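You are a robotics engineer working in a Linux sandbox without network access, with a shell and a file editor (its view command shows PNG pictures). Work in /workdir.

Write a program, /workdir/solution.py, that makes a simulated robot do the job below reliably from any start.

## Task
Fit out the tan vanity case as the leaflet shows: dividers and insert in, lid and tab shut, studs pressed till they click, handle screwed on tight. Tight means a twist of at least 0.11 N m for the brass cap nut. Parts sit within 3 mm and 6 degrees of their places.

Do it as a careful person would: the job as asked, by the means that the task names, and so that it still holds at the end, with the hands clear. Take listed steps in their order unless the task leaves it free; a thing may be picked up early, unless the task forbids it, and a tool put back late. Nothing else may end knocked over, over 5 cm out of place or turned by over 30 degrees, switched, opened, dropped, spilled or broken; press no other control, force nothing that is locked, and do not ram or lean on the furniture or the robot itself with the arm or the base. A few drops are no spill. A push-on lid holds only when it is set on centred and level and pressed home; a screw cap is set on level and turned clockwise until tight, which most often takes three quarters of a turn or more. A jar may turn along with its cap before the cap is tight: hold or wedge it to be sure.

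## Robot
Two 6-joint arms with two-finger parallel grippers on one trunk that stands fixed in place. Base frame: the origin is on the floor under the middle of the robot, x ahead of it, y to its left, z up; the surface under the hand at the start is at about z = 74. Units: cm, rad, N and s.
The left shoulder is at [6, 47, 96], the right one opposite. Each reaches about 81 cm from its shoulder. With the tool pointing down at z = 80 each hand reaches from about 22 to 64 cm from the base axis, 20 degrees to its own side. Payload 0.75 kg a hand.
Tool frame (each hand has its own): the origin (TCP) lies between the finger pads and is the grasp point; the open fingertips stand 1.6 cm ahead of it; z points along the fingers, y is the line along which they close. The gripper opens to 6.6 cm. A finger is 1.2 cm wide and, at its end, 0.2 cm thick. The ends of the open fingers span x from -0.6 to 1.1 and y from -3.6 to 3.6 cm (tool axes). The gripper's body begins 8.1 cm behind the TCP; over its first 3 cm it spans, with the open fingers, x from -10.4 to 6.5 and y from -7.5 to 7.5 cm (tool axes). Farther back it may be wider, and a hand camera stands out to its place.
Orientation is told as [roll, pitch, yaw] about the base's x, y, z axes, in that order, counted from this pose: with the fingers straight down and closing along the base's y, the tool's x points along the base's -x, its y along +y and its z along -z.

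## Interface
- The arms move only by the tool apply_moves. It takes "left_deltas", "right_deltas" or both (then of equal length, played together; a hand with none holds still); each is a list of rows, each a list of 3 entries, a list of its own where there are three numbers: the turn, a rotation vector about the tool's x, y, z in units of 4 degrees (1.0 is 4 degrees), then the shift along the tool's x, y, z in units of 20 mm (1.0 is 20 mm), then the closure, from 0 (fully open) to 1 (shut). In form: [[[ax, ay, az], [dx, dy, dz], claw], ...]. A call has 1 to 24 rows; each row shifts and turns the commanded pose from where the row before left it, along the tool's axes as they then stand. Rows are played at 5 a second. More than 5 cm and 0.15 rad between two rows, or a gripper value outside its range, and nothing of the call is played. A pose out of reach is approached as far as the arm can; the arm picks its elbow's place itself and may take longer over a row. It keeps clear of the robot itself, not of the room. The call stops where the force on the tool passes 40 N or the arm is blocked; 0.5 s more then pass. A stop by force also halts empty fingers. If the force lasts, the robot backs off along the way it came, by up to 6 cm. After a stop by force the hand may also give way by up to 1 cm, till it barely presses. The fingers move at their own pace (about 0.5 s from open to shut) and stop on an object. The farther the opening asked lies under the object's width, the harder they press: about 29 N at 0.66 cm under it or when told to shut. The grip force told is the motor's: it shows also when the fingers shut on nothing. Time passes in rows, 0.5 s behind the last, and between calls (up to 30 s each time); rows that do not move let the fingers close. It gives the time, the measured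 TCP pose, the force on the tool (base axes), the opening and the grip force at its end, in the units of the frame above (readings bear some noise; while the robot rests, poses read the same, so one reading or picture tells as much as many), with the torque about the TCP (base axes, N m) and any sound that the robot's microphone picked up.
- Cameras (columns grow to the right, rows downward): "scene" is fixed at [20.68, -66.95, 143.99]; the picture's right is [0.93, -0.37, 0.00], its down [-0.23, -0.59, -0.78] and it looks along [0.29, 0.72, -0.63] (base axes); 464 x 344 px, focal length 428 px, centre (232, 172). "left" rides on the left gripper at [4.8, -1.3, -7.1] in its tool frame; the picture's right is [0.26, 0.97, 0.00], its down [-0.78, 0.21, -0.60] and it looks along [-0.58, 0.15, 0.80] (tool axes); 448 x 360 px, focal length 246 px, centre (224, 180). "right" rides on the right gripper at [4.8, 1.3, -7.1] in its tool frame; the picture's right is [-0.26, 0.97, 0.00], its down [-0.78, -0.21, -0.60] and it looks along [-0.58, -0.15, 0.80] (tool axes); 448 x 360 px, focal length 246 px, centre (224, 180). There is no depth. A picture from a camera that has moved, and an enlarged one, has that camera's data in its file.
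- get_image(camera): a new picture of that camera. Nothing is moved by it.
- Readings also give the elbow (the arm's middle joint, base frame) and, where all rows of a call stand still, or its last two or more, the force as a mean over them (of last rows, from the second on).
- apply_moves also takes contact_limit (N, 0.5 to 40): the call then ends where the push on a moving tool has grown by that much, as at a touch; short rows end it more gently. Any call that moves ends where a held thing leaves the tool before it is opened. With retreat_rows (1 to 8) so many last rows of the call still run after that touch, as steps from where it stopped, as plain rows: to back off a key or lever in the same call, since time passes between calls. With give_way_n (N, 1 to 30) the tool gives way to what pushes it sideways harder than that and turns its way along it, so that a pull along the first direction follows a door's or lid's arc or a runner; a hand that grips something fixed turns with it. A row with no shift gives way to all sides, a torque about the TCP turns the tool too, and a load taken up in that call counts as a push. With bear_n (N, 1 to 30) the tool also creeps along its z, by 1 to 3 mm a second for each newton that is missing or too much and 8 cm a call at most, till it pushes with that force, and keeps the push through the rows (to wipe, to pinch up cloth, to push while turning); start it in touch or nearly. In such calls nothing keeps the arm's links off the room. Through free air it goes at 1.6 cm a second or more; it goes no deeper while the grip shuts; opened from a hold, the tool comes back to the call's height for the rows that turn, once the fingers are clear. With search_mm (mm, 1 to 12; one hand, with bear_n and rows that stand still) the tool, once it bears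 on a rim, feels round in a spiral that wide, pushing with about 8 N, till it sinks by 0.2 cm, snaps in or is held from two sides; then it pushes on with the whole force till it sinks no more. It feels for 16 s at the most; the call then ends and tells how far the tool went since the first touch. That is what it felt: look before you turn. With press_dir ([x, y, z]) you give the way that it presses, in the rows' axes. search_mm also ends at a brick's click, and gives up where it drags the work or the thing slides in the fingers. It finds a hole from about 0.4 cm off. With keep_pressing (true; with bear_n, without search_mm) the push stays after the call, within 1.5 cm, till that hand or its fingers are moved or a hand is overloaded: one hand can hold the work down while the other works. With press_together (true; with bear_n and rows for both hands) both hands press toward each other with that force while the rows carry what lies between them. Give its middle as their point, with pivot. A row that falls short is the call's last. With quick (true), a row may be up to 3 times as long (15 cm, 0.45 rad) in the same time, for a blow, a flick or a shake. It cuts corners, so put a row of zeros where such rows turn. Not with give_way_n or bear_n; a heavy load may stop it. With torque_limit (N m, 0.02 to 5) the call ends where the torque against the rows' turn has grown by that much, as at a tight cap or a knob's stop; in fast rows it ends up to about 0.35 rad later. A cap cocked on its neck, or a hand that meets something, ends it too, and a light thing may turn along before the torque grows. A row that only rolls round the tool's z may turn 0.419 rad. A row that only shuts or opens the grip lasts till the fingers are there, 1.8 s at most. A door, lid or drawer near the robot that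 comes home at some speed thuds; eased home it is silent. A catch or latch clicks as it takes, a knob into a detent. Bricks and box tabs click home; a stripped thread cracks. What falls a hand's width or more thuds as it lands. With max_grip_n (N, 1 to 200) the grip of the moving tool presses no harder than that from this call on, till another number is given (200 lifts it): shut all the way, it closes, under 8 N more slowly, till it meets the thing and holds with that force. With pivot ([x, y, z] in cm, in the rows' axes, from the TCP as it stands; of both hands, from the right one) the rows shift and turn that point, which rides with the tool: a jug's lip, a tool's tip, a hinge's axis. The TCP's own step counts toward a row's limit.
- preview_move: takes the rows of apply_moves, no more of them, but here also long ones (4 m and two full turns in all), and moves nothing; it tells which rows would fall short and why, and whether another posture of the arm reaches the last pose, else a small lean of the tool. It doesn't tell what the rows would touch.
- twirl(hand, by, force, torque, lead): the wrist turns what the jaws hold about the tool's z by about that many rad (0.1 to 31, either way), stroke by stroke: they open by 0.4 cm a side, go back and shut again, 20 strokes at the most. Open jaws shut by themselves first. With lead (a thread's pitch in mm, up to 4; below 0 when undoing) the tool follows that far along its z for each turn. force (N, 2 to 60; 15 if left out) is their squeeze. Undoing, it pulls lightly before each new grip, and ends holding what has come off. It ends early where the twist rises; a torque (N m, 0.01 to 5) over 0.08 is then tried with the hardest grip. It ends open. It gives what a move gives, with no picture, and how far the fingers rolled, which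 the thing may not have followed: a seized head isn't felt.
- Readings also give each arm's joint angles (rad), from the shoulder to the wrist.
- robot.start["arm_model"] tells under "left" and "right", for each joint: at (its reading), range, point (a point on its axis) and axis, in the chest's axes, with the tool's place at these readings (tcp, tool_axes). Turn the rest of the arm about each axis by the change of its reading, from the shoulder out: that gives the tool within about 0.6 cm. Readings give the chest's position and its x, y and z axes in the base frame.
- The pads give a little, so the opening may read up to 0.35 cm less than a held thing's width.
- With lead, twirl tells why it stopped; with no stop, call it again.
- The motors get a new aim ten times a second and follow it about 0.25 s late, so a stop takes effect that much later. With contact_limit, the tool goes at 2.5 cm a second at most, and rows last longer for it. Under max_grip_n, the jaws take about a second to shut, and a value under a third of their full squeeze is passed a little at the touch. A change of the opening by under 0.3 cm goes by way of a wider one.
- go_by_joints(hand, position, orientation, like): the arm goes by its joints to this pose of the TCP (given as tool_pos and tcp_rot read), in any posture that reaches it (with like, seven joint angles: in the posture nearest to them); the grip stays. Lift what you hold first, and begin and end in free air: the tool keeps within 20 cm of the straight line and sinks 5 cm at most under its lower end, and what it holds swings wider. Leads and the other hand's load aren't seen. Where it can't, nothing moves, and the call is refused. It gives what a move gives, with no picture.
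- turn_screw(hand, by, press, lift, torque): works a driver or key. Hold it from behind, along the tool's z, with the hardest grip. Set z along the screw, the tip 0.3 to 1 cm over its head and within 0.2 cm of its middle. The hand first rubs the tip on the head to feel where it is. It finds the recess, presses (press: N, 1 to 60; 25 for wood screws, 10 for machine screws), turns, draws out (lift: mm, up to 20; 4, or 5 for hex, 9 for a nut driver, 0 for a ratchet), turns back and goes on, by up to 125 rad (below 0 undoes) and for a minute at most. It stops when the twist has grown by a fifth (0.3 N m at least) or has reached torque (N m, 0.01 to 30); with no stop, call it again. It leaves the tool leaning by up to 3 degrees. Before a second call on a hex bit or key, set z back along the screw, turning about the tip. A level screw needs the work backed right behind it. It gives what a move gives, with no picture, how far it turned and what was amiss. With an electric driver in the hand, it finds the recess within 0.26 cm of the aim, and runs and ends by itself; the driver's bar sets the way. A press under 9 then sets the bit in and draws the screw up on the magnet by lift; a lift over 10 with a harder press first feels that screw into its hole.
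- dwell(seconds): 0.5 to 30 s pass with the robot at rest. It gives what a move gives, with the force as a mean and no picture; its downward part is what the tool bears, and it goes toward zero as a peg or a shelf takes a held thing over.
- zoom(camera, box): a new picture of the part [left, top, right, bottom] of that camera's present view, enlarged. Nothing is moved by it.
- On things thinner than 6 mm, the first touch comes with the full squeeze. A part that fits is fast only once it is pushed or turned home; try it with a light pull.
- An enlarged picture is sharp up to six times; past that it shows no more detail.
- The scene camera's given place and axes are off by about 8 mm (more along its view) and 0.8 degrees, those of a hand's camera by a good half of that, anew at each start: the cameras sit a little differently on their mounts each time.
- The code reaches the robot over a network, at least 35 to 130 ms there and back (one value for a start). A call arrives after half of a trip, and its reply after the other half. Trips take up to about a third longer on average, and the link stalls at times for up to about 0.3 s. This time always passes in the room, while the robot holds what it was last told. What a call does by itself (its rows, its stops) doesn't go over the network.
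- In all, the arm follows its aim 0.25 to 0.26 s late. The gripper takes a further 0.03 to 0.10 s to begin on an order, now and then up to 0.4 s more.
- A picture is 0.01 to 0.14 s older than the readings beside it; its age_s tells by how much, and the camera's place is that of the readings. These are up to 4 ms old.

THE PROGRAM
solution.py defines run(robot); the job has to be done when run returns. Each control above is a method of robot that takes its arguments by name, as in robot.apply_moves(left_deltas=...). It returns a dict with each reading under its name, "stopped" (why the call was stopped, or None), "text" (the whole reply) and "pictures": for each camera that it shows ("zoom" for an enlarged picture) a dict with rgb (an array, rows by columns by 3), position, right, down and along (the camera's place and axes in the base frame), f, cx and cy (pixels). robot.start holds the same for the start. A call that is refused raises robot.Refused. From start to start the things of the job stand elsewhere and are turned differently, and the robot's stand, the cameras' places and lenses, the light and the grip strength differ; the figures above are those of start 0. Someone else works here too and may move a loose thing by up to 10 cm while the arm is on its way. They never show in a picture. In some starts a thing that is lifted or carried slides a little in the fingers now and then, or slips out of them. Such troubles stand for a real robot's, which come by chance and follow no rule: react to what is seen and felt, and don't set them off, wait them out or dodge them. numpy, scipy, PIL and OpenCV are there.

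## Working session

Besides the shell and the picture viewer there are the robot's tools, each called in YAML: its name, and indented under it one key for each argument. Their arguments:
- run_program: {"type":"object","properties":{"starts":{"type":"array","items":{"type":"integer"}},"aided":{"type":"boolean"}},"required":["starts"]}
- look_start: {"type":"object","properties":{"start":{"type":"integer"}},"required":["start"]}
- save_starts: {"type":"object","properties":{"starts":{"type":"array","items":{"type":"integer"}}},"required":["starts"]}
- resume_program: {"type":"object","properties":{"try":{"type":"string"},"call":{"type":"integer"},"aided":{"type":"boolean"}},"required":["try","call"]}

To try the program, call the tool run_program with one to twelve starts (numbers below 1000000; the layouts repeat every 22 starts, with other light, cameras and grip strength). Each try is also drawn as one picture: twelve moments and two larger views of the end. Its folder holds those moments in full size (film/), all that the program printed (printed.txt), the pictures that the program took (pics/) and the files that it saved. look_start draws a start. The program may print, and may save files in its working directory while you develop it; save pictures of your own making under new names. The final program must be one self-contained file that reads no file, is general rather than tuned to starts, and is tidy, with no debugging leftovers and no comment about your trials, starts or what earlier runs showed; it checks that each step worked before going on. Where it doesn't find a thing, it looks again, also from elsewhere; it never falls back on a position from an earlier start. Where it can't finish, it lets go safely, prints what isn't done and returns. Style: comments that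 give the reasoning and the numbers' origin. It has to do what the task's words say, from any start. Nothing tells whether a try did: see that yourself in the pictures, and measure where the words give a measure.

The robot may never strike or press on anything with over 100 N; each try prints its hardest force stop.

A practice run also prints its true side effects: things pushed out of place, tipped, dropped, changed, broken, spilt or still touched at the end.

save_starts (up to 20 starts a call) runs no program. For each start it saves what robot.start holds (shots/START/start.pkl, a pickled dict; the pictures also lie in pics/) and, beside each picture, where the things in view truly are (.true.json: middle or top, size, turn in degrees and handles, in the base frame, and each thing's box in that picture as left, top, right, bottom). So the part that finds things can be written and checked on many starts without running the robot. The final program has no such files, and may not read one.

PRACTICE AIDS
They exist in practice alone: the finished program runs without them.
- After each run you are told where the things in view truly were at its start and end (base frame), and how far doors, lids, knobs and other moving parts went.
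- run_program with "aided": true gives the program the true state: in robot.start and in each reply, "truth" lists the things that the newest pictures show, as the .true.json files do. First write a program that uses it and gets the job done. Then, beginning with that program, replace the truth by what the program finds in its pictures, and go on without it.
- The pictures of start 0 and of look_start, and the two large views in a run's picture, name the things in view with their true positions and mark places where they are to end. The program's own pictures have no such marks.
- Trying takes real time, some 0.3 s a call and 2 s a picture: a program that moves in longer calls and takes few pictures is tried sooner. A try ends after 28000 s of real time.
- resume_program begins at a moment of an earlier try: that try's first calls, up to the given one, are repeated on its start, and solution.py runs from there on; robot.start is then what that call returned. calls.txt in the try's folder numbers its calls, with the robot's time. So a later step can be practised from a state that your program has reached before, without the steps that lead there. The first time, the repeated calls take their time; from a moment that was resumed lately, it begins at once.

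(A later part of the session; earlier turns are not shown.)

```bash
cd /workdir; cat src/75_case*
```

```text
# ---------------------------------------------------------------- the case itself

# The open case is pinched by a wall, above the ribs of the grooves, or else by the edge of its lid.
CASE_GRIPS = [(0.5, pinches([(x, -5.22, 6.3) for x in (0, -2, 2, -5, 5)], (0, 180), SLANTS, 1.0)),
              (0.5, pinches([(x, y, 6.3) for x in (-8.7, 8.7) for y in (0.5, -1, -3)], (90, 270), SLANTS, 1.0)),
              (1.4, hinged(HINGE, LID_OPEN) @ pose(rx(np.pi / 2), [0, -4.7, 8.5])
               @ pinches([(-3.2, 0, 0), (3.2, 0, 0)], (0, 180), SLANTS[:5], 1.0))]
BALANCE = np.array([0, 2.5, 7])       # the open case's centre of mass, reckoned from its shape
CARRY = 4.5                           # the case is carried this high: over the handle, which stands 3 cm
# The case weighs about 6 N. The shoulder's motor stalls with it where the wrist's reach and 0.4 of the case's
# add up to 75 cm.
MOST_BURDEN = 72
CASE_SKIN = np.vstack([OPEN.skin, CASE_FLOOR])
TAB_GRIP = np.array([0, -5.74, 6.7])  # the middle of the tab's straight sides


def lid_arcs(lid=LID_OPEN, tab=TAB_OPEN):
    """Ways, in the case's frame, for fingertips that hold the tab by its sides and lead the lid shut.
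    The tab turns between them, so the hand's own lean at the start and at the end is free."""
    share = np.linspace(0, 1, 13)
    places = [moved(hinged(HINGE, lid * (1 - s)) @ hinged(TAB_HINGE, min(tab + s * lid, 100 * DEG)), [TAB_GRIP])[0]
              for s in share]                               # the tab's hinge stops at 100 degrees
    return np.array([pose(rx((first + (last - first) * share) * DEG) @ rz(heading * DEG) @ DOWN, places)
                     for heading in (90, 270) for first, last in ((-10, 35), (10, 45), (-25, 15), (-30, -10))])


def tab_sweeps():
    """Ways for shut fingertips that fold the tab down and push it onto its stud. They lean away from the
    case by more than they taper, so that only their ends touch."""
    places = [(0, y, z) for y, z in ((-8.4, 11.5), (-8.3, 9), (-8.0, 7.6), (-7.5, 6.3), (-7.0, 5.6), (-5.9, 5.6))]
    return np.array([pose(rx(lean * DEG) @ ry(side * DEG) @ rz(heading * DEG) @ DOWN, places)
                     for heading, lean in ((0, 29), (90, 29), (180, 29), (270, 29)) for side in (0, -20, 20)])


TAB_SWEEPS = tab_sweeps()
# All that the left hand must do at the case. Each task is a choice of ways, each way a run of poses.
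PLUMB = pose(rz(np.array([0, 90, 180, 270]) * DEG) @ DOWN)[:, None]
TASKS = ([lid_arcs()[:, ::4], TAB_SWEEPS[:, ::5]]
         + [pose(rx(5 * DEG), [(0, 0, 5), (0, 0, 14)]) @ PLUMB[::2], pose(p=[(0, 0, 4), (0, 0, 14)]) @ PLUMB[3:]]
         + [pose(p=[(*at, 13)]) @ PLUMB[::2] for at in HOLES + POSTS + POSTS])


class CaseHandler(Handler):
    """Moves the case within reach and shuts it."""

    def awkwardness(self, T):
        """How hard the job would be with the case at each of the poses T."""
        cost = np.zeros(len(T))
        for task in TASKS[::-1]:
            able = cost < 30
            if able.any():
                cost[able] += strain(self.left.solve(T[able, None, None] @ task)).max(2).min(1) / 2
        # The hand's body needs room round the case, and more in front of the tab.
        halo = moved(T, [*ring(1, 20, sides=12) * [15, 12, 1], (0, -14, 10), (0, -18, 16)])
        return cost + ((3 - self.bench.distance(halo, [])) ** 2).sum(1) / 4

    def barring(self, part, T):
        """How much harder a loose part would be to take with the case at each of the poses T."""
        arms = [self.left] if kind_of(part) in STOOD else self.arms
        choices = [(cost + 1.5 * (arm is self.right), moved(part.T @ G, np.vstack([HAND, FINGER])))
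                   for arm in arms for cost, G, _ in zip(*self.grips(arm, part, self.bench.others(part, self.case)))]
        if not choices:
            return 0.0
        costs, hands = map(np.array, zip(*choices))
        bulk = OPEN_BULK if kind_of(part) in (LONG, SHORT, INSERT) else BULK
        free = [Thing(bulk, place).distance(hands, 1.0).min(1) > 0.8 for place in T]
        return np.where(free, costs - costs.min(), 15).min(1)

    def case_move(self):
        """The best place for the case, the grip, its width and the parts that are in the way, or None."""
        arm, case, bench = self.left, self.case, self.bench
        x, y, heading = np.mgrid[26:58:2.0, 2:44:2.0, 0:360:12].reshape(3, -1)
        T = pose(rz(heading * DEG), np.c_[x, y, np.full(len(x), case.T[2, 3])])
        T = T[abs(norm(T[:, :2, 3] - arm.shoulder[:2]) - 42) < 11]
        T = np.vstack([[case.T], T[bench.bareness(moved(T, BODY.skin)).min(1) > 1]])
        cost, crowding = self.awkwardness(T) + 0.03 * norm((T - case.T)[:, :3, 3]), {}
        price = {part: 6 if part.shape is INSERT else 2.5 for part in self.loose(HANDLE, INSERT, *BRASSES)}
        for thing in bench.others(case):
            room = np.r_[4, thing.distance(moved(T[1:], CASE_SKIN), 4.0).min(1)]
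            crowding[thing] = room < (1.8 if thing.shape in BRASSES else 1.2)
            cost += np.where(crowding[thing], price.get(thing, np.inf), 0.15 * (4 - room) ** 2)
        places = np.r_[0, 1 + np.argsort(cost[1:])[:500]]
        cost = cost[places] + sum(self.barring(part, T[places]) * ~crowding[part][places] / 2
                                  for part in self.loose(*GRIPS))
        widths = np.concatenate([np.full(len(G), width) for width, G in CASE_GRIPS])
        G = np.vstack([G for _, G in CASE_GRIPS])
        # The case would swing about the line between the fingers, the more the farther its mass is beside it.
        swing = np.cross(BALANCE - G[:, :3, 3], G[:, :3, 1])[:, 2]
        own = (swing / 2.5) ** 2 + 2 * (widths > 1) + (tilt_of(G @ pose(DOWN)) / 0.6) ** 2
        own += self.visit(arm, case.T @ G, 3.2, bench.things, 0) + np.maximum(self.burden(case.T, G) - MOST_BURDEN, 0) / 3
        G, widths, own = G[np.isfinite(own)], widths[np.isfinite(own)], own[np.isfinite(own)]
        if not len(G):
            return None
        total = cost[:, None] + own / 2 + strain(arm.solve(T[places, None] @ G))
        total[~(self.burden(shift(z=CARRY) @ T[places, None], G) < MOST_BURDEN)] = np.inf
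        lowest, best = cost[0] - 1, None                    # moving must be worth the trouble
        for k, g in zip(*np.unravel_index(np.argsort(total, axis=None)[:250], total.shape)):
            if total[k, g] + 0.5 >= lowest:
                break
            way, crossed = self.case_way(T[places[k]], G[g])
            blockers = [part for part in price if crowding[part][places[k]]]
            crossed = [part for part in crossed if part not in blockers]
            if way is not None and total[k, g] + sum(map(price.get, crossed)) < lowest:
                lowest = total[k, g] + sum(map(price.get, crossed))
                best = T[places[k]], G[g], widths[g], blockers + crossed
        note("case move", cost[0], lowest, best and Thing(OPEN, best[0]), best and best[1][:3, 3], *(best[3] if best else []))
        return best

    def burden(self, T, G):
        """A measure of the load on the shoulder with the case at the poses T, held at G."""
        lever = norm((moved(T, [BALANCE])[..., 0, :] - self.left.shoulder)[..., :2])
        return self.left.reach(np.nan_to_num(self.left.solve(T @ G), nan=0.8)) + 0.4 * lever

    def case_way(self, goal, G):
        """Poses that take the case to a goal, or None, and the loose parts that lie in that way. The case is
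        drawn nearer till the arm can lift it, and then carried level, just over the small parts."""
        arm, movable = self.left, self.loose(HANDLE, INSERT, *BRASSES)
        inward, share = unit((arm.shoulder - self.case.middle) * [1, 1, 0]), np.linspace(0, 1, 25)
        best = None, []
        for veer in (0, 0.6, -0.6):
            drag = pose(p=np.outer(np.arange(16), rz(veer) @ inward)) @ self.case.T
            drag = drag[:1 + (self.burden(shift(z=CARRY) @ drag, G) > MOST_BURDEN).sum()]
            ends = shift(z=CARRY) @ np.array([drag[-1], goal])
            q, step = arm.solve(ends @ G), (ends[1] - ends[0])[:3, 3]
            if np.isnan(q).any() or veer and len(drag) == 1:
                continue
            # It turns the way round that the last joint allows.
            spin = yaw_of(inv(ends[0]) @ ends[1])
            spin += 2 * np.pi * np.round((np.diff(q[:, 5] - q[:, 0])[0] - spin) / (2 * np.pi))
            for bow, rise, late in itertools.product((0, 4, -4), (0, 3), (1, 2.5, 0.5)):
                bend = np.outer(np.sqrt(np.sin(np.pi * share)), bow * unit(np.cross(UP, step)) + rise * UP)
                T = pose(rz(spin * share ** late) @ ends[0, :3, :3], ends[0, :3, 3] + np.outer(share, step) + bend)
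                if self.burden(T, G).max() > MOST_BURDEN + 1.5 or not abs(np.diff(arm.solve(T @ G), axis=0)).max() < 1:
                    continue
                # It hangs 8 degrees askew, so its far edge is up to 2 cm lower than planned.
                skin = moved(np.vstack([shift(z=0.7) @ drag[1:], shift(z=-1.0) @ T[2:]]), CASE_SKIN)
                if self.bench.distance(skin, self.bench.others(self.case, *movable)).min() > 0.4:
                    crossed = [part for part in movable if part.distance(skin, 0.5).min() < 0.3]
                    if best[0] is None or len(crossed) < len(best[1]):
                        best = (drag, T), crossed
                    if not crossed:
                        return best
        return best

    def bring_case(self):
        """Stand the case where the left hand can do all that follows with its fingers pointing down."""
        arm, move = self.left, self.case_move()
        if move is None:
            return
        goal, G, width, blockers = move
        drag, _ = self.case_way(goal, G)[0]
        for part in filter(None, map(self.confirm, blockers)):
            self.relay(part, [Thing(OPEN, T) for T in (drag[-1], *between(drag[-1], goal, 8))])
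        self.find_case()
        way, _ = self.case_way(goal, G)
        if way is None:
            raise Setback("the case's way is not clear")
        drag, carry = [arm.solve(T @ G) for T in way]
        self.pick(arm, self.case, G, width + 2.2, width)
        try:
            arm.play(arm.aims_along(np.vstack([drag, carry[0]]), 0.6, fine=True))
            arm.glide(arm.tip(carry[0]))                # makes up for the sag under the load
            arm.play(arm.aims_along(carry, 0.9, fine=True))
        finally:
            self.lower_case()
        self.find_case()
        if self.awkwardness(self.case.T[None])[0] > self.awkwardness(goal[None])[0] + 4:
            raise Setback("the case did not get to its place")

    def lower_case(self):
        arm = self.left
        T = arm.tip() @ arm.hold
        T = pose(rz(yaw_of(T)), [*T[:2, 3], self.case.T[2, 3]]) @ inv(arm.hold)
        for _ in range(3):            # as the table takes the load over, the arm springs up again
            arm.glide(shift(z=-0.1) @ T, 0.4)
            note("down", arm.tip()[:3, 3] - T[:3, 3], arm.reply["left_force"])
            if arm.tip()[2, 3] < T[2, 3] + 0.2:
                break
        self.let_go(arm)
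        self.put_case(T @ arm.hold)

    def easiest(self, ways, opening, things):
        """Of ways in the case's frame, the one that the left hand follows most easily, in the base frame."""
        T = self.case.T @ ways
        cost = self.bench.effort(self.left, T, opening, things).max(1) + 0.1 * np.arange(len(T)) / len(T)
        cost += strain(self.left.solve(T[:, 0] @ shift(z=-HOVER)))
        cost[abs(np.diff(self.left.solve(T), axis=1)).max((1, 2), initial=0) > 1] = np.inf
        if np.isinf(cost.min()):
            raise Setback("the left hand can't get at the case")
        note("way", cost.argmin(), cost.min())
        return T[cost.argmin()]

    def read_case(self):
        """Look at the case and tell the angles at which its lid and tab stand."""
        before, base = self.case.shape, hinged(HINGE, LID_OPEN * (self.case.shape is OPEN))
        self.bench.things.append(Thing(OPEN_BULK, self.case.T))       # the hand keeps clear of a lid that may be up
        try:
            views = self.bench.inspect(self.use(self.left), Thing(TAB, self.case.T @ base @ hinged(TAB_HINGE, 1)), 2, 30)
        finally:
            self.bench.things.pop()
        if before is not OPEN:
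            trials = [Thing(shape, self.case.T) for shape in (OPEN, TABLESS)]
            scores = [fit(trial, views, self.bench.others(self.case), [0.6, 0.6, *STILL[2:5], 0.08], 1.2) for trial in trials]
            note("read case", np.array(scores), trials[1])
            if max(scores) < SEEN:
                self.find_case()
                raise Setback("the case has moved")
            self.put_case(trials[np.argmax(scores)].T)

        def swung(shape, base, hinge, angles):
            trials = [Thing(shape, base @ hinged(hinge, angle * DEG)) for angle in angles]
            scores = [fit(trial, views, known, [0.1, 0.15, 0.15, 0.3 / shape.radius, 0.01, 0.01], 0.5) for trial in trials]
            note("swung", np.array(scores))
            known.append(trials[np.argmax(scores)])
            return -turn_vector((inv(base) @ known[-1].T)[:3, :3])[0]

        known = [Thing(BODY, self.case.T)]
        lid = swung(BARE_LID, self.case.T, HINGE, (0, 102, 96, 90, 84, 78, 72, 66))
        tab = swung(TAB, self.case.T @ hinged(HINGE, lid), TAB_HINGE, range(0, 101, 14))
        note("angles", lid / DEG, tab / DEG)
        self.case.shape = OPEN if lid > 0.5 else AJAR if tab > 0.1 else SHUT
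        return lid, tab

    def shut_lid(self, again):
        arm = self.use(self.left)
        if self.case.shape is OPEN:
            self.find_case()
        angles = self.read_case()
        if self.case.shape is not OPEN:
            return
        arc = self.easiest(lid_arcs(*angles), 4.6, self.bench.others(self.case, *self.fitted))
        arm.opening = 4.8
        self.bench.go(arm, arc[0] @ shift(z=-HOVER))
        arm.glide(arc[0], 0.8)
        arm.settle(arc[0], 0.12, 4)
        try:
            # A light grip lets the tab turn between the fingers.
            if not 2.4 < arm.grip(0, max_grip_n=5) < 3.2:
                raise Setback("the fingers missed the tab")
            self.case.shape = AJAR
            arm.play(arm.aims_along(arm.solve(arc), 0.6, fine=True))
            note("lid", arm.gap, arm.tip()[:3, 3] - arc[-1, :3, 3])
            arm.glide(shift(z=-1.0) @ arc[-1], 0.3)
        finally:
            arm.grip(4.6, max_grip_n=200)
        arm.glide(arm.tip() @ shift(z=-HOVER), 0.8)
        self.read_case()
        if self.case.shape is OPEN:
            raise Setback("the lid is still open")

    def shut_tab(self, again):
        arm = self.use(self.left)
        if again:
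            self.find_case()
        sweep = self.easiest(TAB_SWEEPS, 0, self.bench.others(self.case, *self.fitted) + [Thing(TABLESS, self.case.T)])
        arm.opening, arm.heard = 0, ""
        self.bench.go(arm, sweep[0])
        arm.play(arm.aims_along(arm.solve(sweep[:-1]), 0.5, fine=True))
        arm.settle(sweep[-2], 0.15, 3)
        for T in between(sweep[-2], sweep[-1], 0.25)[1:]:
            if "click" not in arm.heard:
                arm.nudge(T)
                note("tab", moved(inv(self.case.T), [arm.tip()[:3, 3]]))
        clicked = "click" in arm.heard
        arm.glide(sweep[-3] @ shift(z=-HOVER), 0.8)
        self.case.shape = SHUT
        self.read_case()
        if not (clicked or again and self.case.shape is SHUT):
            raise Setback("the tab did not click")
        self.case.shape = SHUT
```

```bash
cd /workdir; cat src/80_job*
```

```text
# ---------------------------------------------------------------- the job

FLOOR, RIBS = 0.5, 5.0                # heights in the case: of its floor, and of the tops of the grooves' ribs
SEATS = {LONG: FLOOR, SHORT: FLOOR, INSERT: FLOOR + 4.4, STUD: LID_TOP - 0.6, COLLAR: LID_TOP,
         HANDLE: LID_TOP + 0.7, NUT: LID_TOP + 1.1}
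# A pin or post finds its hole from 1.5 mm off. After a miss the next try is made about that far aside.
PROBES = [(0, 0), (0, 0)] + [(0.14 * np.cos(a), 0.14 * np.sin(a)) for a in np.array([0, 180, 90, 270]) * DEG]
TIGHT = 0.15                          # N m: the 0.11 asked for, and the scatter of the reading


class Job(CaseHandler):
    """The leaflet's steps."""

    def hover(self, seats, height, aside=0.0):
        """Bring the held part over the easiest of its seats in the case. With the hand standing aside,
        the camera sees past the part. Measures part and case, and returns that seat."""
        arm, part = self.left, self.left.load
        for _ in range(2):
            T = shift(z=height) @ self.case.T @ seats @ inv(arm.hold)
            cost = sum(self.bench.effort(arm, stop, arm.gap + 1, self.bench.others(part)) for stop in (T, T @ shift(-aside)))
            cost += 0.2 * np.nan_to_num(abs(arm.solve(T) - arm.q).max(1))
            if np.isinf(cost.min()):
                raise Setback("the %s can't be brought to its place as it is held" % NAMES[part.shape])
            self.bench.go(arm, T[cost.argmin()] @ shift(-aside))
            seat, views = seats[cost.argmin()], [snap(arm)]
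            if part.shape in BRASSES:
                views.append(snap(arm, moved(arm.tip(), [(0.5, 0, 0.5)])[0], 7))
            self.check_hold(arm, views[-1])
            # The insert fills the whole picture; for it, the look at the case before it was fetched must do.
            if part.shape is INSERT or self.case_shows(views, [0.15, 0.15, 0.04, 0.002, 0.002, 0.008], 0.4):
                return turned_to(seat, (inv(self.case.T) @ part.T)[:3, 1]) if part.shape in BRASSES else seat
            self.find_case()
        raise Setback("the case doesn't show where it should")

    def held_height(self):
        """How high in the case the held part's underside is."""
        return (inv(self.case.T) @ self.left.tip() @ self.left.hold)[2, 3]

    def work_down(self, stops, wiggle):
        """Lead the held part through poses in the case, circling by wiggle so that it slips off an edge."""
        arm = self.left
        stops = [arm.tip() @ arm.hold] + [self.case.T @ stop for stop in stops]
        T = np.vstack([between(a, b, 0.25)[1:] for a, b in zip(stops, stops[1:])])
        angle = 1.3 * np.arange(len(T) - 1)
        T[:-1, :2, 3] += wiggle * np.c_[np.cos(angle), np.sin(angle)]
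        path = arm.solve(T @ inv(arm.hold))
        if np.isnan(path).any():
            raise Setback("out of the left arm's reach")
        arm.play(arm.aims_along(path, 0.3, fine=True))
        note("worked", gap_between(stops[-1], arm.tip() @ arm.hold) * [10, 10, 10, 57, 57, 57], arm.reply["left_force"])

    def offset(self, part, seat):
        """Look how a part sits: how far its middle is from where it belongs, and how far it is turned."""
        views = self.bench.inspect(self.use(self.left), part, 2, 24 if part.shape.radius > 2 else 14)
        if not self.case_shows(views):
            relative = inv(self.case.T) @ part.T
            self.find_case()
            part.T = self.case.T @ relative
            views = self.bench.inspect(self.left, part, 2, 20)
        trials = [Thing(part.shape, T) for T in between(self.case.T @ seat, part.T, 0.8)]
        for trial in trials:
            trial.quality = fit(trial, views, self.bench.others(part), [0.15, 0.15, 0.4, 0.04, 0.04, 0.02], 0.5)
        best = max(trials, key=lambda trial: trial.quality + 0.05 * (trial is trials[0]))
        part.T, part.quality = best.T, best.quality
        error = inv(self.case.T @ seat) @ part.T
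        way = moved(error, [part.shape.middle])[0] - part.shape.middle
        note("sits", np.array([t.quality for t in trials]), way * 10, tilt_of(error) / DEG, part)
        if part.quality < 0.28:
            self.bench.things.remove(part)
            self.missed[part.shape] = self.case.middle
            raise Setback("the %s is not in its place" % NAMES[part.shape])
        return way, tilt_of(error)

    def push_home(self, place, force):
        """Press with shut fingertips on a place in the case."""
        arm = self.left
        ways = pose(rx(np.array([0, 8, 15]) * DEG), place)[:, None, None] @ PLUMB
        T = self.easiest(shift(z=0.5) @ ways.reshape(-1, 1, 4, 4), 0, self.bench.others(*self.loose(*NAMES)) + [self.case])[0]
        arm.opening = 0
        self.bench.go(arm, T @ shift(z=-HOVER - max(RIM - place[2], 0)))
        arm.glide(T, 0.8)
        arm.settle(T, 0.06)
        arm.nudge(shift(z=-0.7) @ T, 2)
        arm.press(force)
        note("pushed", moved(inv(self.case.T), [arm.tip()[:3, 3]]) - place)
        arm.press(0)
        arm.glide(T @ shift(z=-HOVER - max(RIM - place[2], 0)), 1.0)

    def accept(self, part, seat, force=0):
        """Make sure that a part sits in its place; one that stands proud is pressed home."""
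        for attempt in range(4):
            way, lean = self.offset(part, seat)
            if norm(way) < 0.22 and lean < 5 * DEG:                   # the task allows 3 mm and 6 degrees
                self.fitted[part] = seat
                return self.put_case(self.case.T)
            if not force or attempt == 3 or norm(way[:2]) > 0.35 or lean > 12 * DEG:
                raise Setback("the %s doesn't sit in its place" % NAMES[part.shape])
            top = [1.0 * (part.shape is LONG), 0, part.shape.corners[:, 2].max()]
            self.push_home(moved(inv(self.case.T) @ part.T, [top])[0], force)

    def fit_inside(self, kind, again):
        """Lower a divider or the insert into the case. It has only a millimetre or two to spare, so it goes in
        askew: one end dips in well clear of the wall and is laid against it, and then the other end can't catch."""
        arm, rest = self.left, SEATS[kind]
        # Holding the long divider, the hand's rail would meet the open lid, so it leans away from it.
        lean = pose(rx(4 * DEG * (kind is LONG)))
        seats = shift(z=RIM) @ lean @ pose(rz(np.pi / 2 * (kind is SHORT))) @ likenesses(kind)
        if not arm.load:
            self.fetch(kind, seats)
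        seat = self.hover(seats, 1.8)
        half = kind.corners.max(0)[:2]
        side = np.array([1.0, 1.0 * (kind is INSERT), 0])             # the end or corner that leads, in the part
        side *= np.sign((seat[:3, :3] @ side)[1] - 1e-6) * -1         # toward the front: the hand tips from the lid
        askew = seat @ pose(turn(0.5 * np.cross(UP, side / np.r_[half, 1])))
        dip = 0.5 * abs(side).sum()
        start = self.case.T @ shift(z=dip + 0.4) @ askew @ shift(*-0.25 * side) @ inv(arm.hold)
        arm.glide(start)
        arm.settle(start, 0.08)
        self.work_down([shift(z=dip - 0.6) @ askew @ shift(*-0.25 * side), shift(z=dip - 0.6) @ askew @ shift(*0.2 * side),
                        shift(z=-0.7) @ seat @ shift(*0.1 * side), shift(z=-1.3) @ seat], 0)
        self.check_hold(arm, snap(arm))
        home = shift(z=rest) @ inv(shift(z=RIM) @ lean) @ seat
        stops = [shift(z=RIBS + 0.3 - RIM) @ seat, shift(z=RIBS - 1.2 - RIM) @ seat] if kind in STOOD else []
        for stop in stops + ([shift(z=2.4) @ home, shift(z=0.9) @ home] if kind is SHORT else [home] if kind is INSERT else []):
            for wiggle in (0.0, 0.25):
                self.work_down([stop], wiggle)
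                if self.held_height() < stop[2, 3] + 0.45:
                    break
            else:
                break
            if stop[2, 3] > RIBS:
                arm.settle(self.case.T @ stop @ inv(arm.hold), 0.08, 3)
        self.check_hold(arm, snap(arm))
        if self.held_height() > max(RIBS - 0.4, rest + 1.5) or tilt_of(arm.load.T) > 9 * DEG:
            arm.glide(shift(z=RIM + 2.5 - self.held_height()) @ arm.tip())
            raise Setback("the %s caught on the way in" % NAMES[kind])
        part = arm.load
        self.let_go(arm)
        self.accept(part, home, 7)

    def mate(self, at, entry, sure):
        """Start the held part on a post or in a hole, whose mouth it meets at the height entry. It has
        found it if it sinks by sure. Sliding about would drag the case along, so the hand pecks."""
        arm, kind = self.left, self.left.load.shape
        for probe in PROBES:
            seat = self.hover(shift(*at, entry) @ likenesses(kind), 1.5, 1.2 * (kind is not HANDLE))
            T = shift(*probe) @ self.case.T @ seat @ inv(arm.hold)
            arm.play(arm.aims_along(arm.solve(pose(p=np.outer([1.2, 0.5], UP)) @ T), 0.5, fine=True))
            arm.dip(T, sure + 0.5)
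            note("peck", self.held_height() - entry, gap_between(T, arm.tip()) * [10, 10, 10, 57, 57, 57], arm.reply["left_force"])
            if self.held_height() < entry - sure:
                return seat
            arm.glide(shift(z=1.5) @ T)
        raise Setback("the %s did not find its place" % NAMES[kind])

    def fit_stud(self, at, again):
        arm = self.left
        if not arm.load:
            self.fetch(STUD, shift(*at, LID_TOP) @ likenesses(STUD), 50 * DEG)
        arm.heard = ""
        seat = self.mate(at, LID_TOP, 0.15)
        for force in (5, 9, 13, 18):
            if "snap" not in arm.heard:
                arm.press(force)
                note("press", force, self.held_height() - SEATS[STUD], arm.reply["left_force"])
        part, seat[:3, 3] = arm.load, (*at, SEATS[STUD])
        arm.press(0)
        self.let_go(arm)
        if "snap" not in arm.heard:
            self.push_home(moved(inv(self.case.T) @ part.T, [1.68 * UP])[0], 20)
        self.accept(part, seat, 20)

    def fit_on_posts(self, kind, at, again):
        """Slip a collar over a post, or the handle over both."""
        arm = self.left
        if not arm.load:
            self.fetch(kind, shift(*at, SEATS[kind] + 0.5) @ likenesses(kind))
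        seat = self.mate(at, POST_TOP, 0.25)
        seat[2, 3] = SEATS[kind] + 0.1
        for wiggle in (0, 0.2):
            if self.held_height() > SEATS[kind] + 0.4:
                self.work_down([seat], wiggle)
        part, seat[:3, 3] = arm.load, (*at, SEATS[kind])
        self.let_go(arm)
        self.accept(part, seat)

    def regrip_nut(self, at, height, q6):
        """Open, turn the last joint back to q6 and take the nut again, on that joint's axis."""
        arm = self.left
        arm.press(0, 1)
        arm.grip(2.6)
        arm.spin(q6 - arm.q[5], 0.41)
        T = pose(rz(yaw_of(arm.tip() @ pose(DOWN))) @ DOWN, moved(self.case.T, [(*at, height)])[0]) @ shift(0.3)
        arm.settle(T, 0.07, 4)
        if not 1.35 < arm.grip(0) < 1.95:
            raise Setback("the fingers missed the cap nut")

    def fit_nut(self, at, again):
        arm = self.left
        if not arm.load:
            self.fetch(NUT, shift(*at, POST_TOP) @ likenesses(NUT), 1 * DEG)
        seat = self.mate(at, POST_TOP, 0.15)
        part, axis = arm.load, seat[:2, 3].copy()
        part.T, arm.load, seat[:3, 3] = arm.tip() @ arm.hold, None, (*at, SEATS[NUT])
        # The thread takes five and a half turns. Lowering the last joint's angle turns the nut clockwise.
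        turned_by, height = 0, POST_TOP - 0.1
        for _ in range(10):
            before = arm.q[5]
            free = arm.spin(min(-2.75 - before, -0.1), 0.4 if turned_by < 27 else 0.24, torque_limit=0.08)
            turned_by += before - arm.q[5]
            note("stroke", turned_by, arm.gap, arm.reply["left_torque"], moved(inv(self.case.T), [arm.tip()[:3, 3]]))
            if not free and turned_by > 25 or turned_by > 42:
                break
            self.regrip_nut(axis, height, 2.75)
        # The case would turn along, so the hand bears down on it. The fingers slip before the thread strips.
        twists = []
        for _ in range(2):
            self.regrip_nut(axis, height, max(arm.q[5], -1.5))
            arm.press(9)
            for _ in range(7):
                arm.spin(-0.07, 0.08)
                twists.append(abs(arm.reply["left_torque"][2]))
        note("twists", np.array(twists))
        arm.press(0)
        self.let_go(arm)
        self.accept(part, seat)

    def recover(self):
        """After a setback, free any hand that holds nothing, or nothing that it can go on with."""
        for arm in self.arms:
            part = arm.load
            if part is self.case:
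                self.lower_case()
            elif part and arm.gap < GRIPS[part.shape][0] - (0.28 if part.shape in STOOD else 0.5):
                self.bench.things.remove(part)
                self.missed[part.shape], arm.load = arm.tip()[:3, 3], None
            elif not part and self.bench.distance(arm.tip()[None, :3, 3], self.bench.things) < 1.5:
                self.let_go(arm)

    def empty_hands(self):
        """Leave whatever a hand holds on the table, and take both hands clear."""
        self.recover()
        for arm in self.arms:
            if arm.load:
                places, costs = self.free_places(arm.load, [])
                best = np.argsort(costs)[:30]
                T = (places[best, None] @ likenesses(arm.load.shape)).reshape(-1, 4, 4)
                cost = self.visit(arm, T @ inv(arm.hold), arm.gap + 1, self.bench.others(arm.load), 2.5)
                self.set_down(arm, T[(cost + np.repeat(costs[best], len(T) // 30)).argmin()])
        for arm in self.arms:
            self.use(arm)

    def steps(self):
        yield "the survey", lambda again: self.survey()
        yield "standing the case within reach", lambda again: self.bring_case()
        for kind in (LONG, SHORT, INSERT):
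            yield "the " + NAMES[kind], partial(self.fit_inside, kind)
        yield "the lid", self.shut_lid
        yield "the tab", self.shut_tab
        for number, at in enumerate(HOLES, 1):
            yield "stud %d" % number, partial(self.fit_stud, at)
        for number, at in enumerate(POSTS, 1):
            yield "collar %d" % number, partial(self.fit_on_posts, COLLAR, at)
        yield "the handle", partial(self.fit_on_posts, HANDLE, (0, 0))
        for number, at in enumerate(POSTS, 1):
            yield "cap nut %d" % number, partial(self.fit_nut, at)

    def attempt(self, name, step, tries=4):
        for number in range(tries):
            try:
                if number:
                    self.recover()
                step(again=number > 0)
                return True
            except Setback as setback:
                print("%s: %s" % (name, setback))
        return False


def run(robot):
    job = Job(robot)
    steps = list(job.steps())
    while steps and job.attempt(*steps[0]):
        del steps[0]
    job.attempt("clearing the hands", lambda again: job.empty_hands())
    print("Not done: " + ", ".join(name for name, _ in steps) if steps else "The case is fitted out.")
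```

```bash
cd /workdir; cat src/20_view* src/40_shapes* src/45_kit* src/50_fit*
```

```text
# ---------------------------------------------------------------- pictures

class View:
    """A picture from a hand's camera, with the arm's state as it was taken."""

    def __init__(self, arm, picture):
        self.arm, self.gap, self.rgb, self.f = arm, arm.gap, picture["rgb"], picture["f"]
        self.centre = np.array([picture["cx"], picture["cy"]]) - 0.5      # pixel 0 has its middle at 0
        self.size = np.array(self.rgb.shape[1::-1])
        # A picture tells the camera's axes to four decimals, finer than any other reading.
        self.q = arm.q = arm.blend(arm.q, told_camera(picture) @ inv(arm.told_mount), 5e-3, 0.2e-3)
        self.camera = arm.tcp(self.q) @ arm.mount

    def local(self, points):
        return (points - self.camera[:3, 3]) @ self.camera[:3, :3]

    def project(self, points):
        p = self.local(points)
        return p[..., :2] / np.maximum(p[..., 2:], 0.1) * self.f + self.centre

    def rays(self, pixels):
        slopes = (pixels - self.centre) / self.f
        return unit(np.concatenate([slopes, np.ones_like(slopes[..., :1])], -1) @ self.camera[:3, :3].T)

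    def holds(self, pixels, border=3):
        return ((pixels > border) & (pixels < self.size - 1 - border)).all(-1)


def snap(arm, place=None, width=None):
    """A view from a hand; if asked, enlarged so as to show width cm round a place."""
    if place is not None:
        lens = arm.robot.start["pictures"][arm.name]
        size = np.array(lens["rgb"].shape[1::-1])
        x, y, depth = moved(inv(arm.tcp(arm.q) @ arm.mount), [place])[0]
        span = size * max(lens["f"] * width / max(depth, 1) / size[0], 0.2)
        if span[0] < 0.9 * size[0]:
            corner = np.clip(lens["f"] * np.array([x, y]) / depth + (size - span) / 2, 0, size - span)
            box = np.r_[corner, corner + span].round().astype(int).tolist()
            return View(arm, arm.robot.zoom(camera=arm.name, box=box)["pictures"]["zoom"])
    return View(arm, arm.robot.get_image(camera=arm.name)["pictures"][arm.name])


def table_colour(views):
    """The colour of the lit table in one camera's views: the commonest tint where the table must be."""
    pixels = np.mgrid[0:views[0].size[0]:5, 0:views[0].size[1] // 3:5].reshape(2, -1).T      # clear of the fingers
    colours = []
    for view in views:
        rays, eye = view.rays(pixels), view.camera[:3, 3]
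        ground = eye + rays * (TABLE - eye[2]) / rays[:, 2:]
        u, v = pixels[(abs(ground[:, 0] - 42) < 16) & (abs(ground[:, 1]) < 42)].T
        colours.append(cv2.blur(view.rgb, (3, 3))[v, u] + 1.0)
    colours = np.vstack(colours)
    tint = np.diff(np.log(colours))
    trials = tint[norm(tint) < 0.45][::50]
    commonest = max(trials, key=lambda trial: (norm(tint[::5] - trial) < 0.05).sum())
    return np.percentile(colours[norm(tint - commonest) < 0.05], 60, axis=0).astype(np.float32)


# ---------------------------------------------------------------- shapes

TAN, CREAM, WINE, BRASS, WOOD, DARK, GREY = range(7)      # materials, which pictures tell apart by colour
NOTHING, CREASE, SEAM = -1, -2, -3                        # no material, and two kinds of line on a surface


class Piece:
    """A convex solid of one material."""

    def __init__(self, corners, material):
        hull = ConvexHull(corners)
        self.corners, self.material = hull.points[hull.vertices], material
        self.planes = np.unique(hull.equations.round(5), axis=0)
        self.middle = (self.corners.min(0) + self.corners.max(0)) / 2
        self.radius = norm(self.corners - self.middle).max()
        edges = []                    # points on the edges, each with the edge's direction and both faces' normals
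        for (face, corner), other in np.ndenumerate(hull.neighbors):
            normals = hull.equations[[face, other], :3]
            if face < other and normals[0] @ normals[1] < 0.9999:
                a, b = hull.points[np.delete(hull.simplices[face], corner)]
                edges += [[p, unit(b - a), *normals] for p in dots(a, b)]
        self.edges = np.array(edges)

    def distance(self, points):
        """Negative inside; a little short of the truth off the edges."""
        return (self.planes[:, :3] @ points.T + self.planes[:, 3:]).max(0)

    def hit(self, origin, rays):
        """How far each ray goes till it enters the piece."""
        slope = rays @ self.planes[:, :3].T + 1e-12
        way = -(self.planes[:, :3] @ origin + self.planes[:, 3]) / slope
        enter, leave = np.where(slope < 0, way, 0).max(1), np.where(slope > 0, way, np.inf).min(1)
        return np.where(enter < leave, enter, np.inf)


class Shape:
    """A rigid body of convex pieces, with lines (kind, points) that show on its surface. Its core is
    the part of it by whose colours it is searched for."""

    def __init__(self, pieces, lines=(), core=None):
        self.pieces, self.lines, self.core = pieces, list(lines), core or self
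        self.corners = np.vstack([piece.corners for piece in pieces])
        self.middle = (self.corners.min(0) + self.corners.max(0)) / 2
        self.radius = norm(self.corners - self.middle).max()
        edges = [edge for piece in pieces for edge in piece.edges]
        kinds = [piece.material for piece in pieces for _ in piece.edges]
        for kind, line in lines:
            edges += [[p, unit(b - a), UP, UP] for a, b in zip(line, line[1:]) for p in dots(a, b, 0.3)]
            kinds += [kind] * (len(edges) - len(kinds))
        bare = self.distance(np.array(edges)[:, 0]) > -0.02
        self.edges, self.kinds = np.array(edges)[bare], np.array(kinds)[bare]
        self.skin = thinned(self.edges[:, 0], int(12 + 7 * self.radius))      # stands for it in tests of clearance

    def distance(self, points):
        return np.min([piece.distance(points) for piece in self.pieces], 0)

    def layer(self, inner, outer, count):
        """Evenly spread points whose distance from the shape is between inner and outer."""
        low, high = self.corners.min(0) - outer, self.corners.max(0) + outer
        points = np.random.default_rng(0).uniform(low, high, (20000, 3))
        distance = self.distance(points)
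        return thinned(points[(distance > inner) & (distance < outer)][:2000], count)

    def plus(self, other, T=np.eye(4)):
        """This shape joined with another that stands at T."""
        return Shape(self.pieces + [Piece(moved(T, piece.corners), piece.material) for piece in other.pieces],
                     self.lines + [(kind, moved(T, line)) for kind, line in other.lines])


class Thing:
    """A shape at a pose. quality tells how well pictures last bore that out, from 0 to 1."""

    def __init__(self, shape, T):
        self.shape, self.T, self.quality = shape, T, 0.0

    @property
    def middle(self):
        return moved(self.T, [self.shape.middle])[0]

    def distance(self, points, far=3.0):
        """Distance from each point, but far at the most."""
        out, local = np.full(points.shape[:-1], far), moved(inv(self.T), points)
        near = (abs(local - self.shape.middle) < np.ptp(self.shape.corners, axis=0) / 2 + far).all(-1)
        if near.any():
            out[near] = np.minimum(self.shape.distance(local[near]), far)
        return out


def cast(origin, rays, things):
    """Distance and material of what each ray meets first, and its number among the things."""
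    depth, found = np.full(len(rays), np.inf), np.full((len(rays), 2), NOTHING)
    for number, thing in enumerate(things):
        start, ways = moved(inv(thing.T), [origin])[0], rays @ thing.T[:3, :3]
        for piece in thing.shape.pieces:
            to = piece.middle - start
            near = np.flatnonzero((ways @ to) ** 2 > to @ to - piece.radius ** 2)
            if len(near):
                hit = piece.hit(start, ways[near])
                first = hit < depth[near]
                depth[near[first]], found[near[first]] = hit[first], (piece.material, number)
    return depth, found[:, 0], found[:, 1]


def thinned(points, count):
    """So many of the points, each the farthest from those before it."""
    chosen, gaps = [], norm(points - points.mean(0)) + 1e3
    for _ in range(min(count, len(points))):
        chosen.append(gaps.argmax())
        gaps = np.minimum(gaps, norm(points - points[chosen[-1]]))
    return points[chosen]


def dots(a, b, spacing=0.5):
    count = int(norm(b - a) / spacing) + 1
    return a + np.outer(np.arange(0.5, count), b - a) / count


def block(x, y, z, material, bevel=0.0):
    """A box between the given bounds, with its edges cut back by bevel."""
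    bounds = np.sort([x, y, z])
    signs = np.array(list(itertools.product((-1, 1), repeat=3)))
    halves = np.diff(bounds)[:, 0] / 2 - bevel * (1 - np.eye(3))
    return Piece((bounds.mean(1) + signs[:, None] * halves).reshape(-1, 3), material)


def ring(radius, z, x=0.0, y=0.0, sides=24):
    angle = np.linspace(0, 2 * np.pi, sides + 1)
    return np.c_[x + radius * np.cos(angle), y + radius * np.sin(angle), np.full(sides + 1, z)]


def turned(profile, material, x=0.0, y=0.0, sides=24):
    """A solid of revolution through the (radius, z) points of a profile."""
    return Piece(np.vstack([ring(radius, z, x, y, sides)[1:] for radius, z in profile]), material)


def dome(radius, foot, top):
    return [(radius * np.cos(a * DEG), foot + (top - foot) * np.sin(a * DEG)) for a in (0, 25, 50, 70, 88)]


def frame(x, y, z):
    return np.array([[x, y, z], [-x, y, z], [-x, -y, z], [x, -y, z], [x, y, z]], float)


def tray(x, y, z, wall, floor, material, bevel=0.0):
    """The five pieces of an open box with half sizes x and y."""
    return [block((-x, x), (-y, y), (z[0], z[0] + floor), material, bevel)] + [
        piece for s in (-1, 1) for piece in (block((s * x, s * (x - wall)), (-y, y), z, material, bevel),
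                                             block((-x, x), (s * y, s * (y - wall)), z, material, bevel))]


# The kit, as measured in enlarged pictures. Each part's origin is the middle of its underside, and x runs
# along it. The case's hinge is on its +y side.
RIM, LID_TOP, POST_TOP = 7.8, 9.2, 11.2
HOLES = [(x, y) for x in (-7.5, 7.5) for y in (-4.1, 4.1)]
POSTS = [(-6.0, 0.0), (6.0, 0.0)]
HINGE, TAB_HINGE = shift(0, 5.625, RIM), shift(0, -5.74, 8.81)
LID_OPEN, TAB_OPEN = 101.7 * DEG, 85 * DEG
BODY = Shape(tray(8.95, 5.47, (0, 7.9), 0.5, 0.5, TAN, 0.24) + [block((-8.26, 8.26), (-4.75, 4.75), (0.5, 0.53), CREAM)]
             + [block((-8.31, 8.31), (s * 4.94, s * 4.97), (0.84, 7.57), CREAM) for s in (-1, 1)]
             + [block((s * 8.42, s * 8.45), (-4.85, 4.85), (0.84, 7.57), CREAM) for s in (-1, 1)])
BARE_LID = Shape([block((-8.97, 8.97), (-5.52, 5.52), (RIM, LID_TOP), TAN, 0.1),
                  block((-6.8, 6.8), (-3.55, 3.55), (RIM - 0.03, RIM), CREAM)], [(SEAM, frame(8.5, 5.0, LID_TOP))])
POST = Shape([turned([(0.3, LID_TOP), (0.3, POST_TOP - 0.15), (0.2, POST_TOP)], BRASS, sides=16)])
LID = BARE_LID.plus(POST, shift(*POSTS[0])).plus(POST, shift(*POSTS[1]))
TAB = Shape([Piece([(x, y, z) for y in (-5.9, -5.58) for x, z in
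                    [(-1.46, 8.85), (1.46, 8.85), *ring(1.46, 0, 0, 6.06, 12)[6:, :2]]], WINE)])
LONG = Shape([block((s * 0.26, s * 8.4), (-0.2, 0.2), (0, 4.4), WINE) for s in (-1, 1)]
             + [block((-0.3, 0.3), (-0.2, 0.2), (0, 2.15), WINE)])
SHORT = Shape([block((s * 0.26, s * 4.9), (-0.2, 0.2), (0, 4.4), WINE) for s in (-1, 1)]
              + [block((-0.3, 0.3), (-0.2, 0.2), (2.25, 4.4), WINE)])
INSERT = Shape(tray(8.3, 4.8, (0, 2.2), 0.4, 0.4, CREAM, 0.15)
               + [block((-0.66, 0.66), (-4.45, 4.45), (0.3, 2.6), WINE, 0.15)])
ARCH = [(-5.0, 0.22), (-4.3, 0.22), (-2.57, 2.65), (2.57, 2.65), (4.3, 0.22), (5.0, 0.22)]   # the strap's core
STRAP = [(y * s, z * t) for y, z in ((0.76, 0.06), (0.4, 0.22)) for s in (-1, 1) for t in (-1, 1)]
HANDLE = Shape([turned([(1.29, 0), (1.29, 0.38)], WINE, *at) for at in POSTS]
               + [Piece([(x, y, z + up) for x, z in ends for y, up in STRAP], WINE) for ends in zip(ARCH, ARCH[1:])],
               [(CREASE, ring(0.375, 0.38, *at, sides=8)) for at in POSTS])
COLLAR = Shape([turned([(1.4, 0), (1.4, 0.7)], BRASS, sides=32)],
               [(CREASE, ring(radius, z)) for radius in (0.37, 1.4) for z in (0, 0.7)])
NUT = Shape([turned([(0.88, 0)] + dome(0.88, 1.3, 2.0), BRASS)], [(CREASE, ring(0.88, z)) for z in (0, 1.3)])
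STUD = Shape([turned([(0.69, 0.6)] + dome(0.69, 1.36, 1.68), BRASS),
              turned([(0.15, 0), (0.2, 0.1), (0.2, 0.6)], BRASS, sides=12)],
             [(CREASE, ring(0.69, z)) for z in (0.6, 1.36)])
NAMES = {LONG: "long divider", SHORT: "short divider", INSERT: "insert", STUD: "stud", COLLAR: "collar",
         HANDLE: "handle", NUT: "cap nut"}
# A divider with its seat in the stand, which hides all but its upper 3 cm.
SEAT = Shape([block((-5, 5), (-1.4, 1.4), (-0.6, 0), WOOD)]
             + [block((-3.5, 3.5), (s * 0.25, s * 0.75), (0, 1.4), WOOD) for s in (-1, 1)])
STOOD = {divider: Shape(divider.pieces + SEAT.pieces, core=Shape([block((-end, end), (-0.2, 0.2), (1.4, 4.4), WINE)]))
         for divider, end in ((LONG, 8.4), (SHORT, 4.9))}
# A finger's end in the fingertips' frame, on the +y side and shut.
FINGER = [(x, y, z) for xs, ys, z in (((-0.52, 0.52), (0, 0.13), 0), ((-2.8, 2.3), (0.65, 3.0), -6.6),
                                      ((-2.8, 2.3), (0.65, 3.4), -9)) for x in xs for y in ys]
FINGERS = [Shape([Piece(np.multiply(FINGER, [1, s, 1]), DARK)]) for s in (1, -1)]


def hinged(hinge, angle):
    return hinge @ pose(rx(-angle)) @ inv(hinge)


def case_shape(lid, tab):
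    return BODY.plus(LID.plus(TAB, hinged(TAB_HINGE, tab)), hinged(HINGE, lid))


OPEN, AJAR, SHUT = case_shape(LID_OPEN, TAB_OPEN), case_shape(0, TAB_OPEN), case_shape(0, 0)
TABLESS = BODY.plus(LID)
BULK = Shape([block((-9, 9), (-5.5, 5.5), (0, LID_TOP), TAN)])        # plain stand-ins for quick tests of clearance
OPEN_BULK = Shape([block((-9, 9), (-5.5, 5.5), (0, RIM), TAN)]).plus(
    LID.plus(TAB, hinged(TAB_HINGE, TAB_OPEN)), hinged(HINGE, LID_OPEN))
CASE_FLOOR = np.mgrid[-9:9.1:1.5, -5.5:5.6:1.375, 0:1].reshape(3, -1).T
NAMES[OPEN] = "case"


def fingers_at(T, gap):
    return [Thing(finger, T @ shift(y=s * gap / 2)) for finger, s in zip(FINGERS, (1, -1))]


def fingers_in(view):
    """The two fingers of the hand whose camera took a view."""
    return fingers_at(view.camera @ inv(view.arm.mount) @ view.arm.fingers, view.gap)


# ---------------------------------------------------------------- fitting shapes to pictures

# Hue (degrees), saturation and brightness of the materials once the table counts as white. Each is told
# by where its range begins to hold, holds fully, begins to fade and has faded.
ANY = (-999, -998, 998, 999)
PALETTE = [(TAN, (11, 15, 23.5, 26), (0.2, 0.33, 0.82, 0.95), ANY),
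           (CREAM, (27, 32, 41, 48), (0.1, 0.18, 0.47, 0.6), (0.2, 0.35, 9, 10)),
           (WINE, (-35, -18, 9, 17), (0.15, 0.28, 2, 3), ANY),
           (BRASS, (31, 34, 50, 62), (0.33, 0.5, 2, 3), ANY),
           (BRASS, (20, 25, 50, 62), (0.7, 0.8, 2, 3), ANY),        # where it mirrors wood or leather
           (WOOD, (23, 26, 31.5, 34), (0.25, 0.38, 0.68, 0.8), ANY),
           (DARK, ANY, (-2, -1, 0.3, 0.5), (-2, -1, 0.3, 0.45)),
           (GREY, ANY, (-2, -1, 0.1, 0.18), (0.3, 0.42, 9, 10))]
HSV_STEPS = [(np.arange(256) * 1.5 + 180) % 360 - 180, np.arange(256) / 255, np.arange(256) / 128]
LIKENESS = np.float32([[np.interp(steps, ranges[k], (0, 1, 1, 0)) for _, *ranges in PALETTE]
                       for k, steps in enumerate(HSV_STEPS)])


def materials(colours):
    """How much each colour of a white-balanced picture looks like each material, from 0 to 1."""
    hsv = cv2.split(cv2.convertScaleAbs(cv2.cvtColor(colours, cv2.COLOR_RGB2HSV) * np.float32([1 / 1.5, 255, 128])))
    out = np.zeros((GREY + 1,) + colours.shape[:2], np.float32)
    for k, (material, *_) in enumerate(PALETTE):
        hue, saturation, value = [cv2.LUT(channel, table) for channel, table in zip(hsv, LIKENESS[:, k])]
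        out[material] = np.maximum(out[material], hue * saturation * value)
    return np.moveaxis(out, 0, 2)


def outline(thing, view, others, most=260):
    """The points of a thing's outlines and lines that a view should show: where they are in the thing,
    their pixels, their outward normals in the picture, and the materials inside and outside."""
    edges, inside, eye = thing.shape.edges, thing.shape.kinds, view.camera[:3, 3]
    points = moved(thing.T, edges[:, 0])
    along, first, second = np.swapaxes(edges[:, 1:] @ thing.T[:3, :3].T, 0, 1)
    sight = points - eye
    rim = (first * sight).sum(1) * (second * sight).sum(1) < 0        # one face toward the eye, one away
    index = np.flatnonzero((rim | (inside < 0)) & view.holds(view.project(points)) & (view.local(points)[:, 2] > 3))
    index = index[np.linspace(0, len(index) - 1, min(len(index), 2 * most)).astype(int)]
    pixels, far, inside = view.project(points[index]), norm(sight[index]), inside[index]
    out = np.cross(along[index], sight[index])
    out *= np.where((out * (first + second)[index]).sum(1) < 0, -1, 1)[:, None]
    normals = unit((out @ view.camera[:3, :3])[:, :2])
    probes = pixels + np.multiply.outer([-1.5, -0.2, 0.4, 2.5], normals)
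    depth, material, number = [a.reshape(4, -1) for a in cast(eye, view.rays(probes).reshape(-1, 3), [thing] + others)]
    shows = (number[:2] == 0).all(0) & np.where(
        inside < 0, depth[1] > far - 0.1,
        (material[:2] == inside).all(0) & (material[2:] != inside).all(0) & (depth[2:] > far - 0.5).all(0))
    return edges[index[shows], 0], pixels[shows], normals[shows], inside[shows], material[3, shows]


class Scan:
    """Short lines across a thing's expected edges in one view, and how edge-like each place on them is."""
    HALF = 10

    def __init__(self, thing, view, others, reach):
        self.points, pixels, self.normals, inside, outside = outline(thing, view, others)
        if len(pixels) < 4:
            return
        local = view.local(moved(thing.T, self.points))
        self.scale = view.f / np.median(local[:, 2])                 # pixels to the cm
        self.step = max(reach * self.scale / self.HALF, 0.8)
        places = pixels[:, None] + self.normals[:, None] * self.step * np.arange(-self.HALF - 3, self.HALF + 4)[:, None]
        aside = self.normals[:, None] @ [[0, 1], [-1, 0]]
        picture = view.rgb / view.arm.white
        colours = sum(cv2.remap(picture, (places + s * aside).astype(np.float32), None, cv2.INTER_LINEAR,
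                                borderMode=cv2.BORDER_REPLICATE) for s in (-1, 0, 1)) / 3

        def at(values, offset):
            return values[:, 3 + offset:values.shape[1] - 3 + offset]

        like, rows = materials(colours), np.arange(len(pixels))
        own, beyond = like[rows, :, inside], like[rows, :, outside]
        beyond = np.where(outside[:, None] < 0, 1 - own, np.maximum(beyond, 0.5 * (1 - own)))
        fitting = np.maximum(at(own, -1), at(own, -2)) * np.maximum(at(beyond, 2), at(beyond, 3))
        fitting[inside < 0] = 0.7
        change = norm(at(colours, 1) - at(colours, -1))
        # A seam is a pale thread: it stands out most in blue.
        blue, wide = ndimage.uniform_filter1d(colours[..., 2], 3), 2 + (0.1 * self.scale > 2.5 * self.step)
        thread = 3 * (at(blue, 0) - np.maximum(at(blue, wide), at(blue, -wide)))
        change[inside == SEAM] = np.maximum(thread, 0)[inside == SEAM]
        contrast = (change / (at(colours, 0).mean(2) + 0.15)) ** 2
        self.score = contrast / (contrast + 0.15 ** 2) * (0.1 + 0.9 * fitting)
        before, after = np.roll(change, 1, 1), np.roll(change, -1, 1)
        self.peaks = np.where((change >= before) & (change > after), self.score, 0)
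        self.peaks[:, [0, -1]] = 0
        between = np.clip((after - before) / (2 * np.maximum(2 * change - before - after, 1e-6)), -0.5, 0.5)
        self.places = np.arange(-self.HALF, self.HALF + 1) + between
        # How many steps each point moves along its line as the thing shifts or turns about its middle.
        pull = np.c_[self.normals, -(self.normals * local[:, :2]).sum(1) / local[:, 2]] * view.f / local[:, 2:]
        pull = pull @ view.camera[:3, :3].T @ thing.T[:3, :3] / self.step
        self.motion = np.c_[pull, np.cross(self.points - thing.shape.middle, pull)]


def fit(thing, views, others, spread, reach=0.5, hands=True):
    """Move a thing till its edges lie on those in the views. spread is how far it may be off, as three
    shifts and three turns along its own axes; reach how far to look for the edges. Returns the share of
    its edges that were found, from 0 to 1, and sets thing.doubt to what is left of the spread."""
    middle, spread, total = shift(*thing.shape.middle), np.array(spread, float), np.zeros(6)
    chance = np.random.default_rng(0).normal(size=(400, 6)) * np.linspace(0, 1.2, 400)[:, None]
    others = [other for other in others if other is not thing]
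    thing.doubt = spread
    for stage, span in enumerate([reach, reach / 2, min(reach / 4, 0.15), 0.08]):
        scans = [Scan(thing, view, others + fingers_in(view) * hands, span) for view in views]
        scans = [scan for scan in scans if len(scan.points) > 3]
        if not scans:
            return 0.0
        # Each view may also be shifted a little as a whole: the calibration is good to about 0.3 mm.
        J = np.c_[np.vstack([scan.motion for scan in scans]),
                  linalg.block_diag(*[scan.normals * scan.scale / scan.step for scan in scans])]
        firmness = np.r_[spread, [0.03] * 2 * len(scans)] ** -2
        places, peaks = np.vstack([scan.places for scan in scans]), np.vstack([scan.peaks for scan in scans])
        # The shapes are good to about 0.25 mm and an edge is found to half a step.
        error = np.concatenate([np.full(len(s.points), np.hypot(0.5, 0.025 * s.scale / s.step)) for s in scans])
        x, rows = np.zeros(J.shape[1]), np.arange(len(J))
        if stage == 0:                # many poses are tried first, so as not to settle on a neighbouring edge
            trials = chance * np.minimum(spread, np.repeat([reach, reach / thing.shape.radius], 3) / 1.5)
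            score = ndimage.gaussian_filter1d(np.pad(np.vstack([s.score for s in scans]), [(0, 0), (3, 3)]), 1.2)
            lands = np.clip(np.rint(J[:, :6] @ trials.T) + Scan.HALF + 3, 0, score.shape[1] - 1).astype(int)
            x[:6] = trials[score[rows[:, None], lands].sum(0).argmax()]
        for leeway in (4, 3, 2.2, 1.8, 1.5, 1.5):
            miss = places - (J @ x)[:, None]
            match = peaks * np.exp(-0.5 * (miss / (leeway * error[:, None])) ** 2)
            best = match.argmax(1)
            miss, match = miss[rows, best], match[rows, best]
            weight = match / (2 * error) ** 2             # neighbouring points err alike, so each counts less
            H = J.T @ (J * weight[:, None]) + np.diag(firmness)
            x += np.linalg.solve(H, J.T @ (weight * miss) - firmness * np.r_[total + x[:6], x[6:]])
        thing.T, total = thing.T @ middle @ twist(x[:6]) @ inv(middle), total + x[:6]
    thing.doubt = np.sqrt(np.diag(inv(H))[:6])
    return match.sum() / (len(match) + 3)
```

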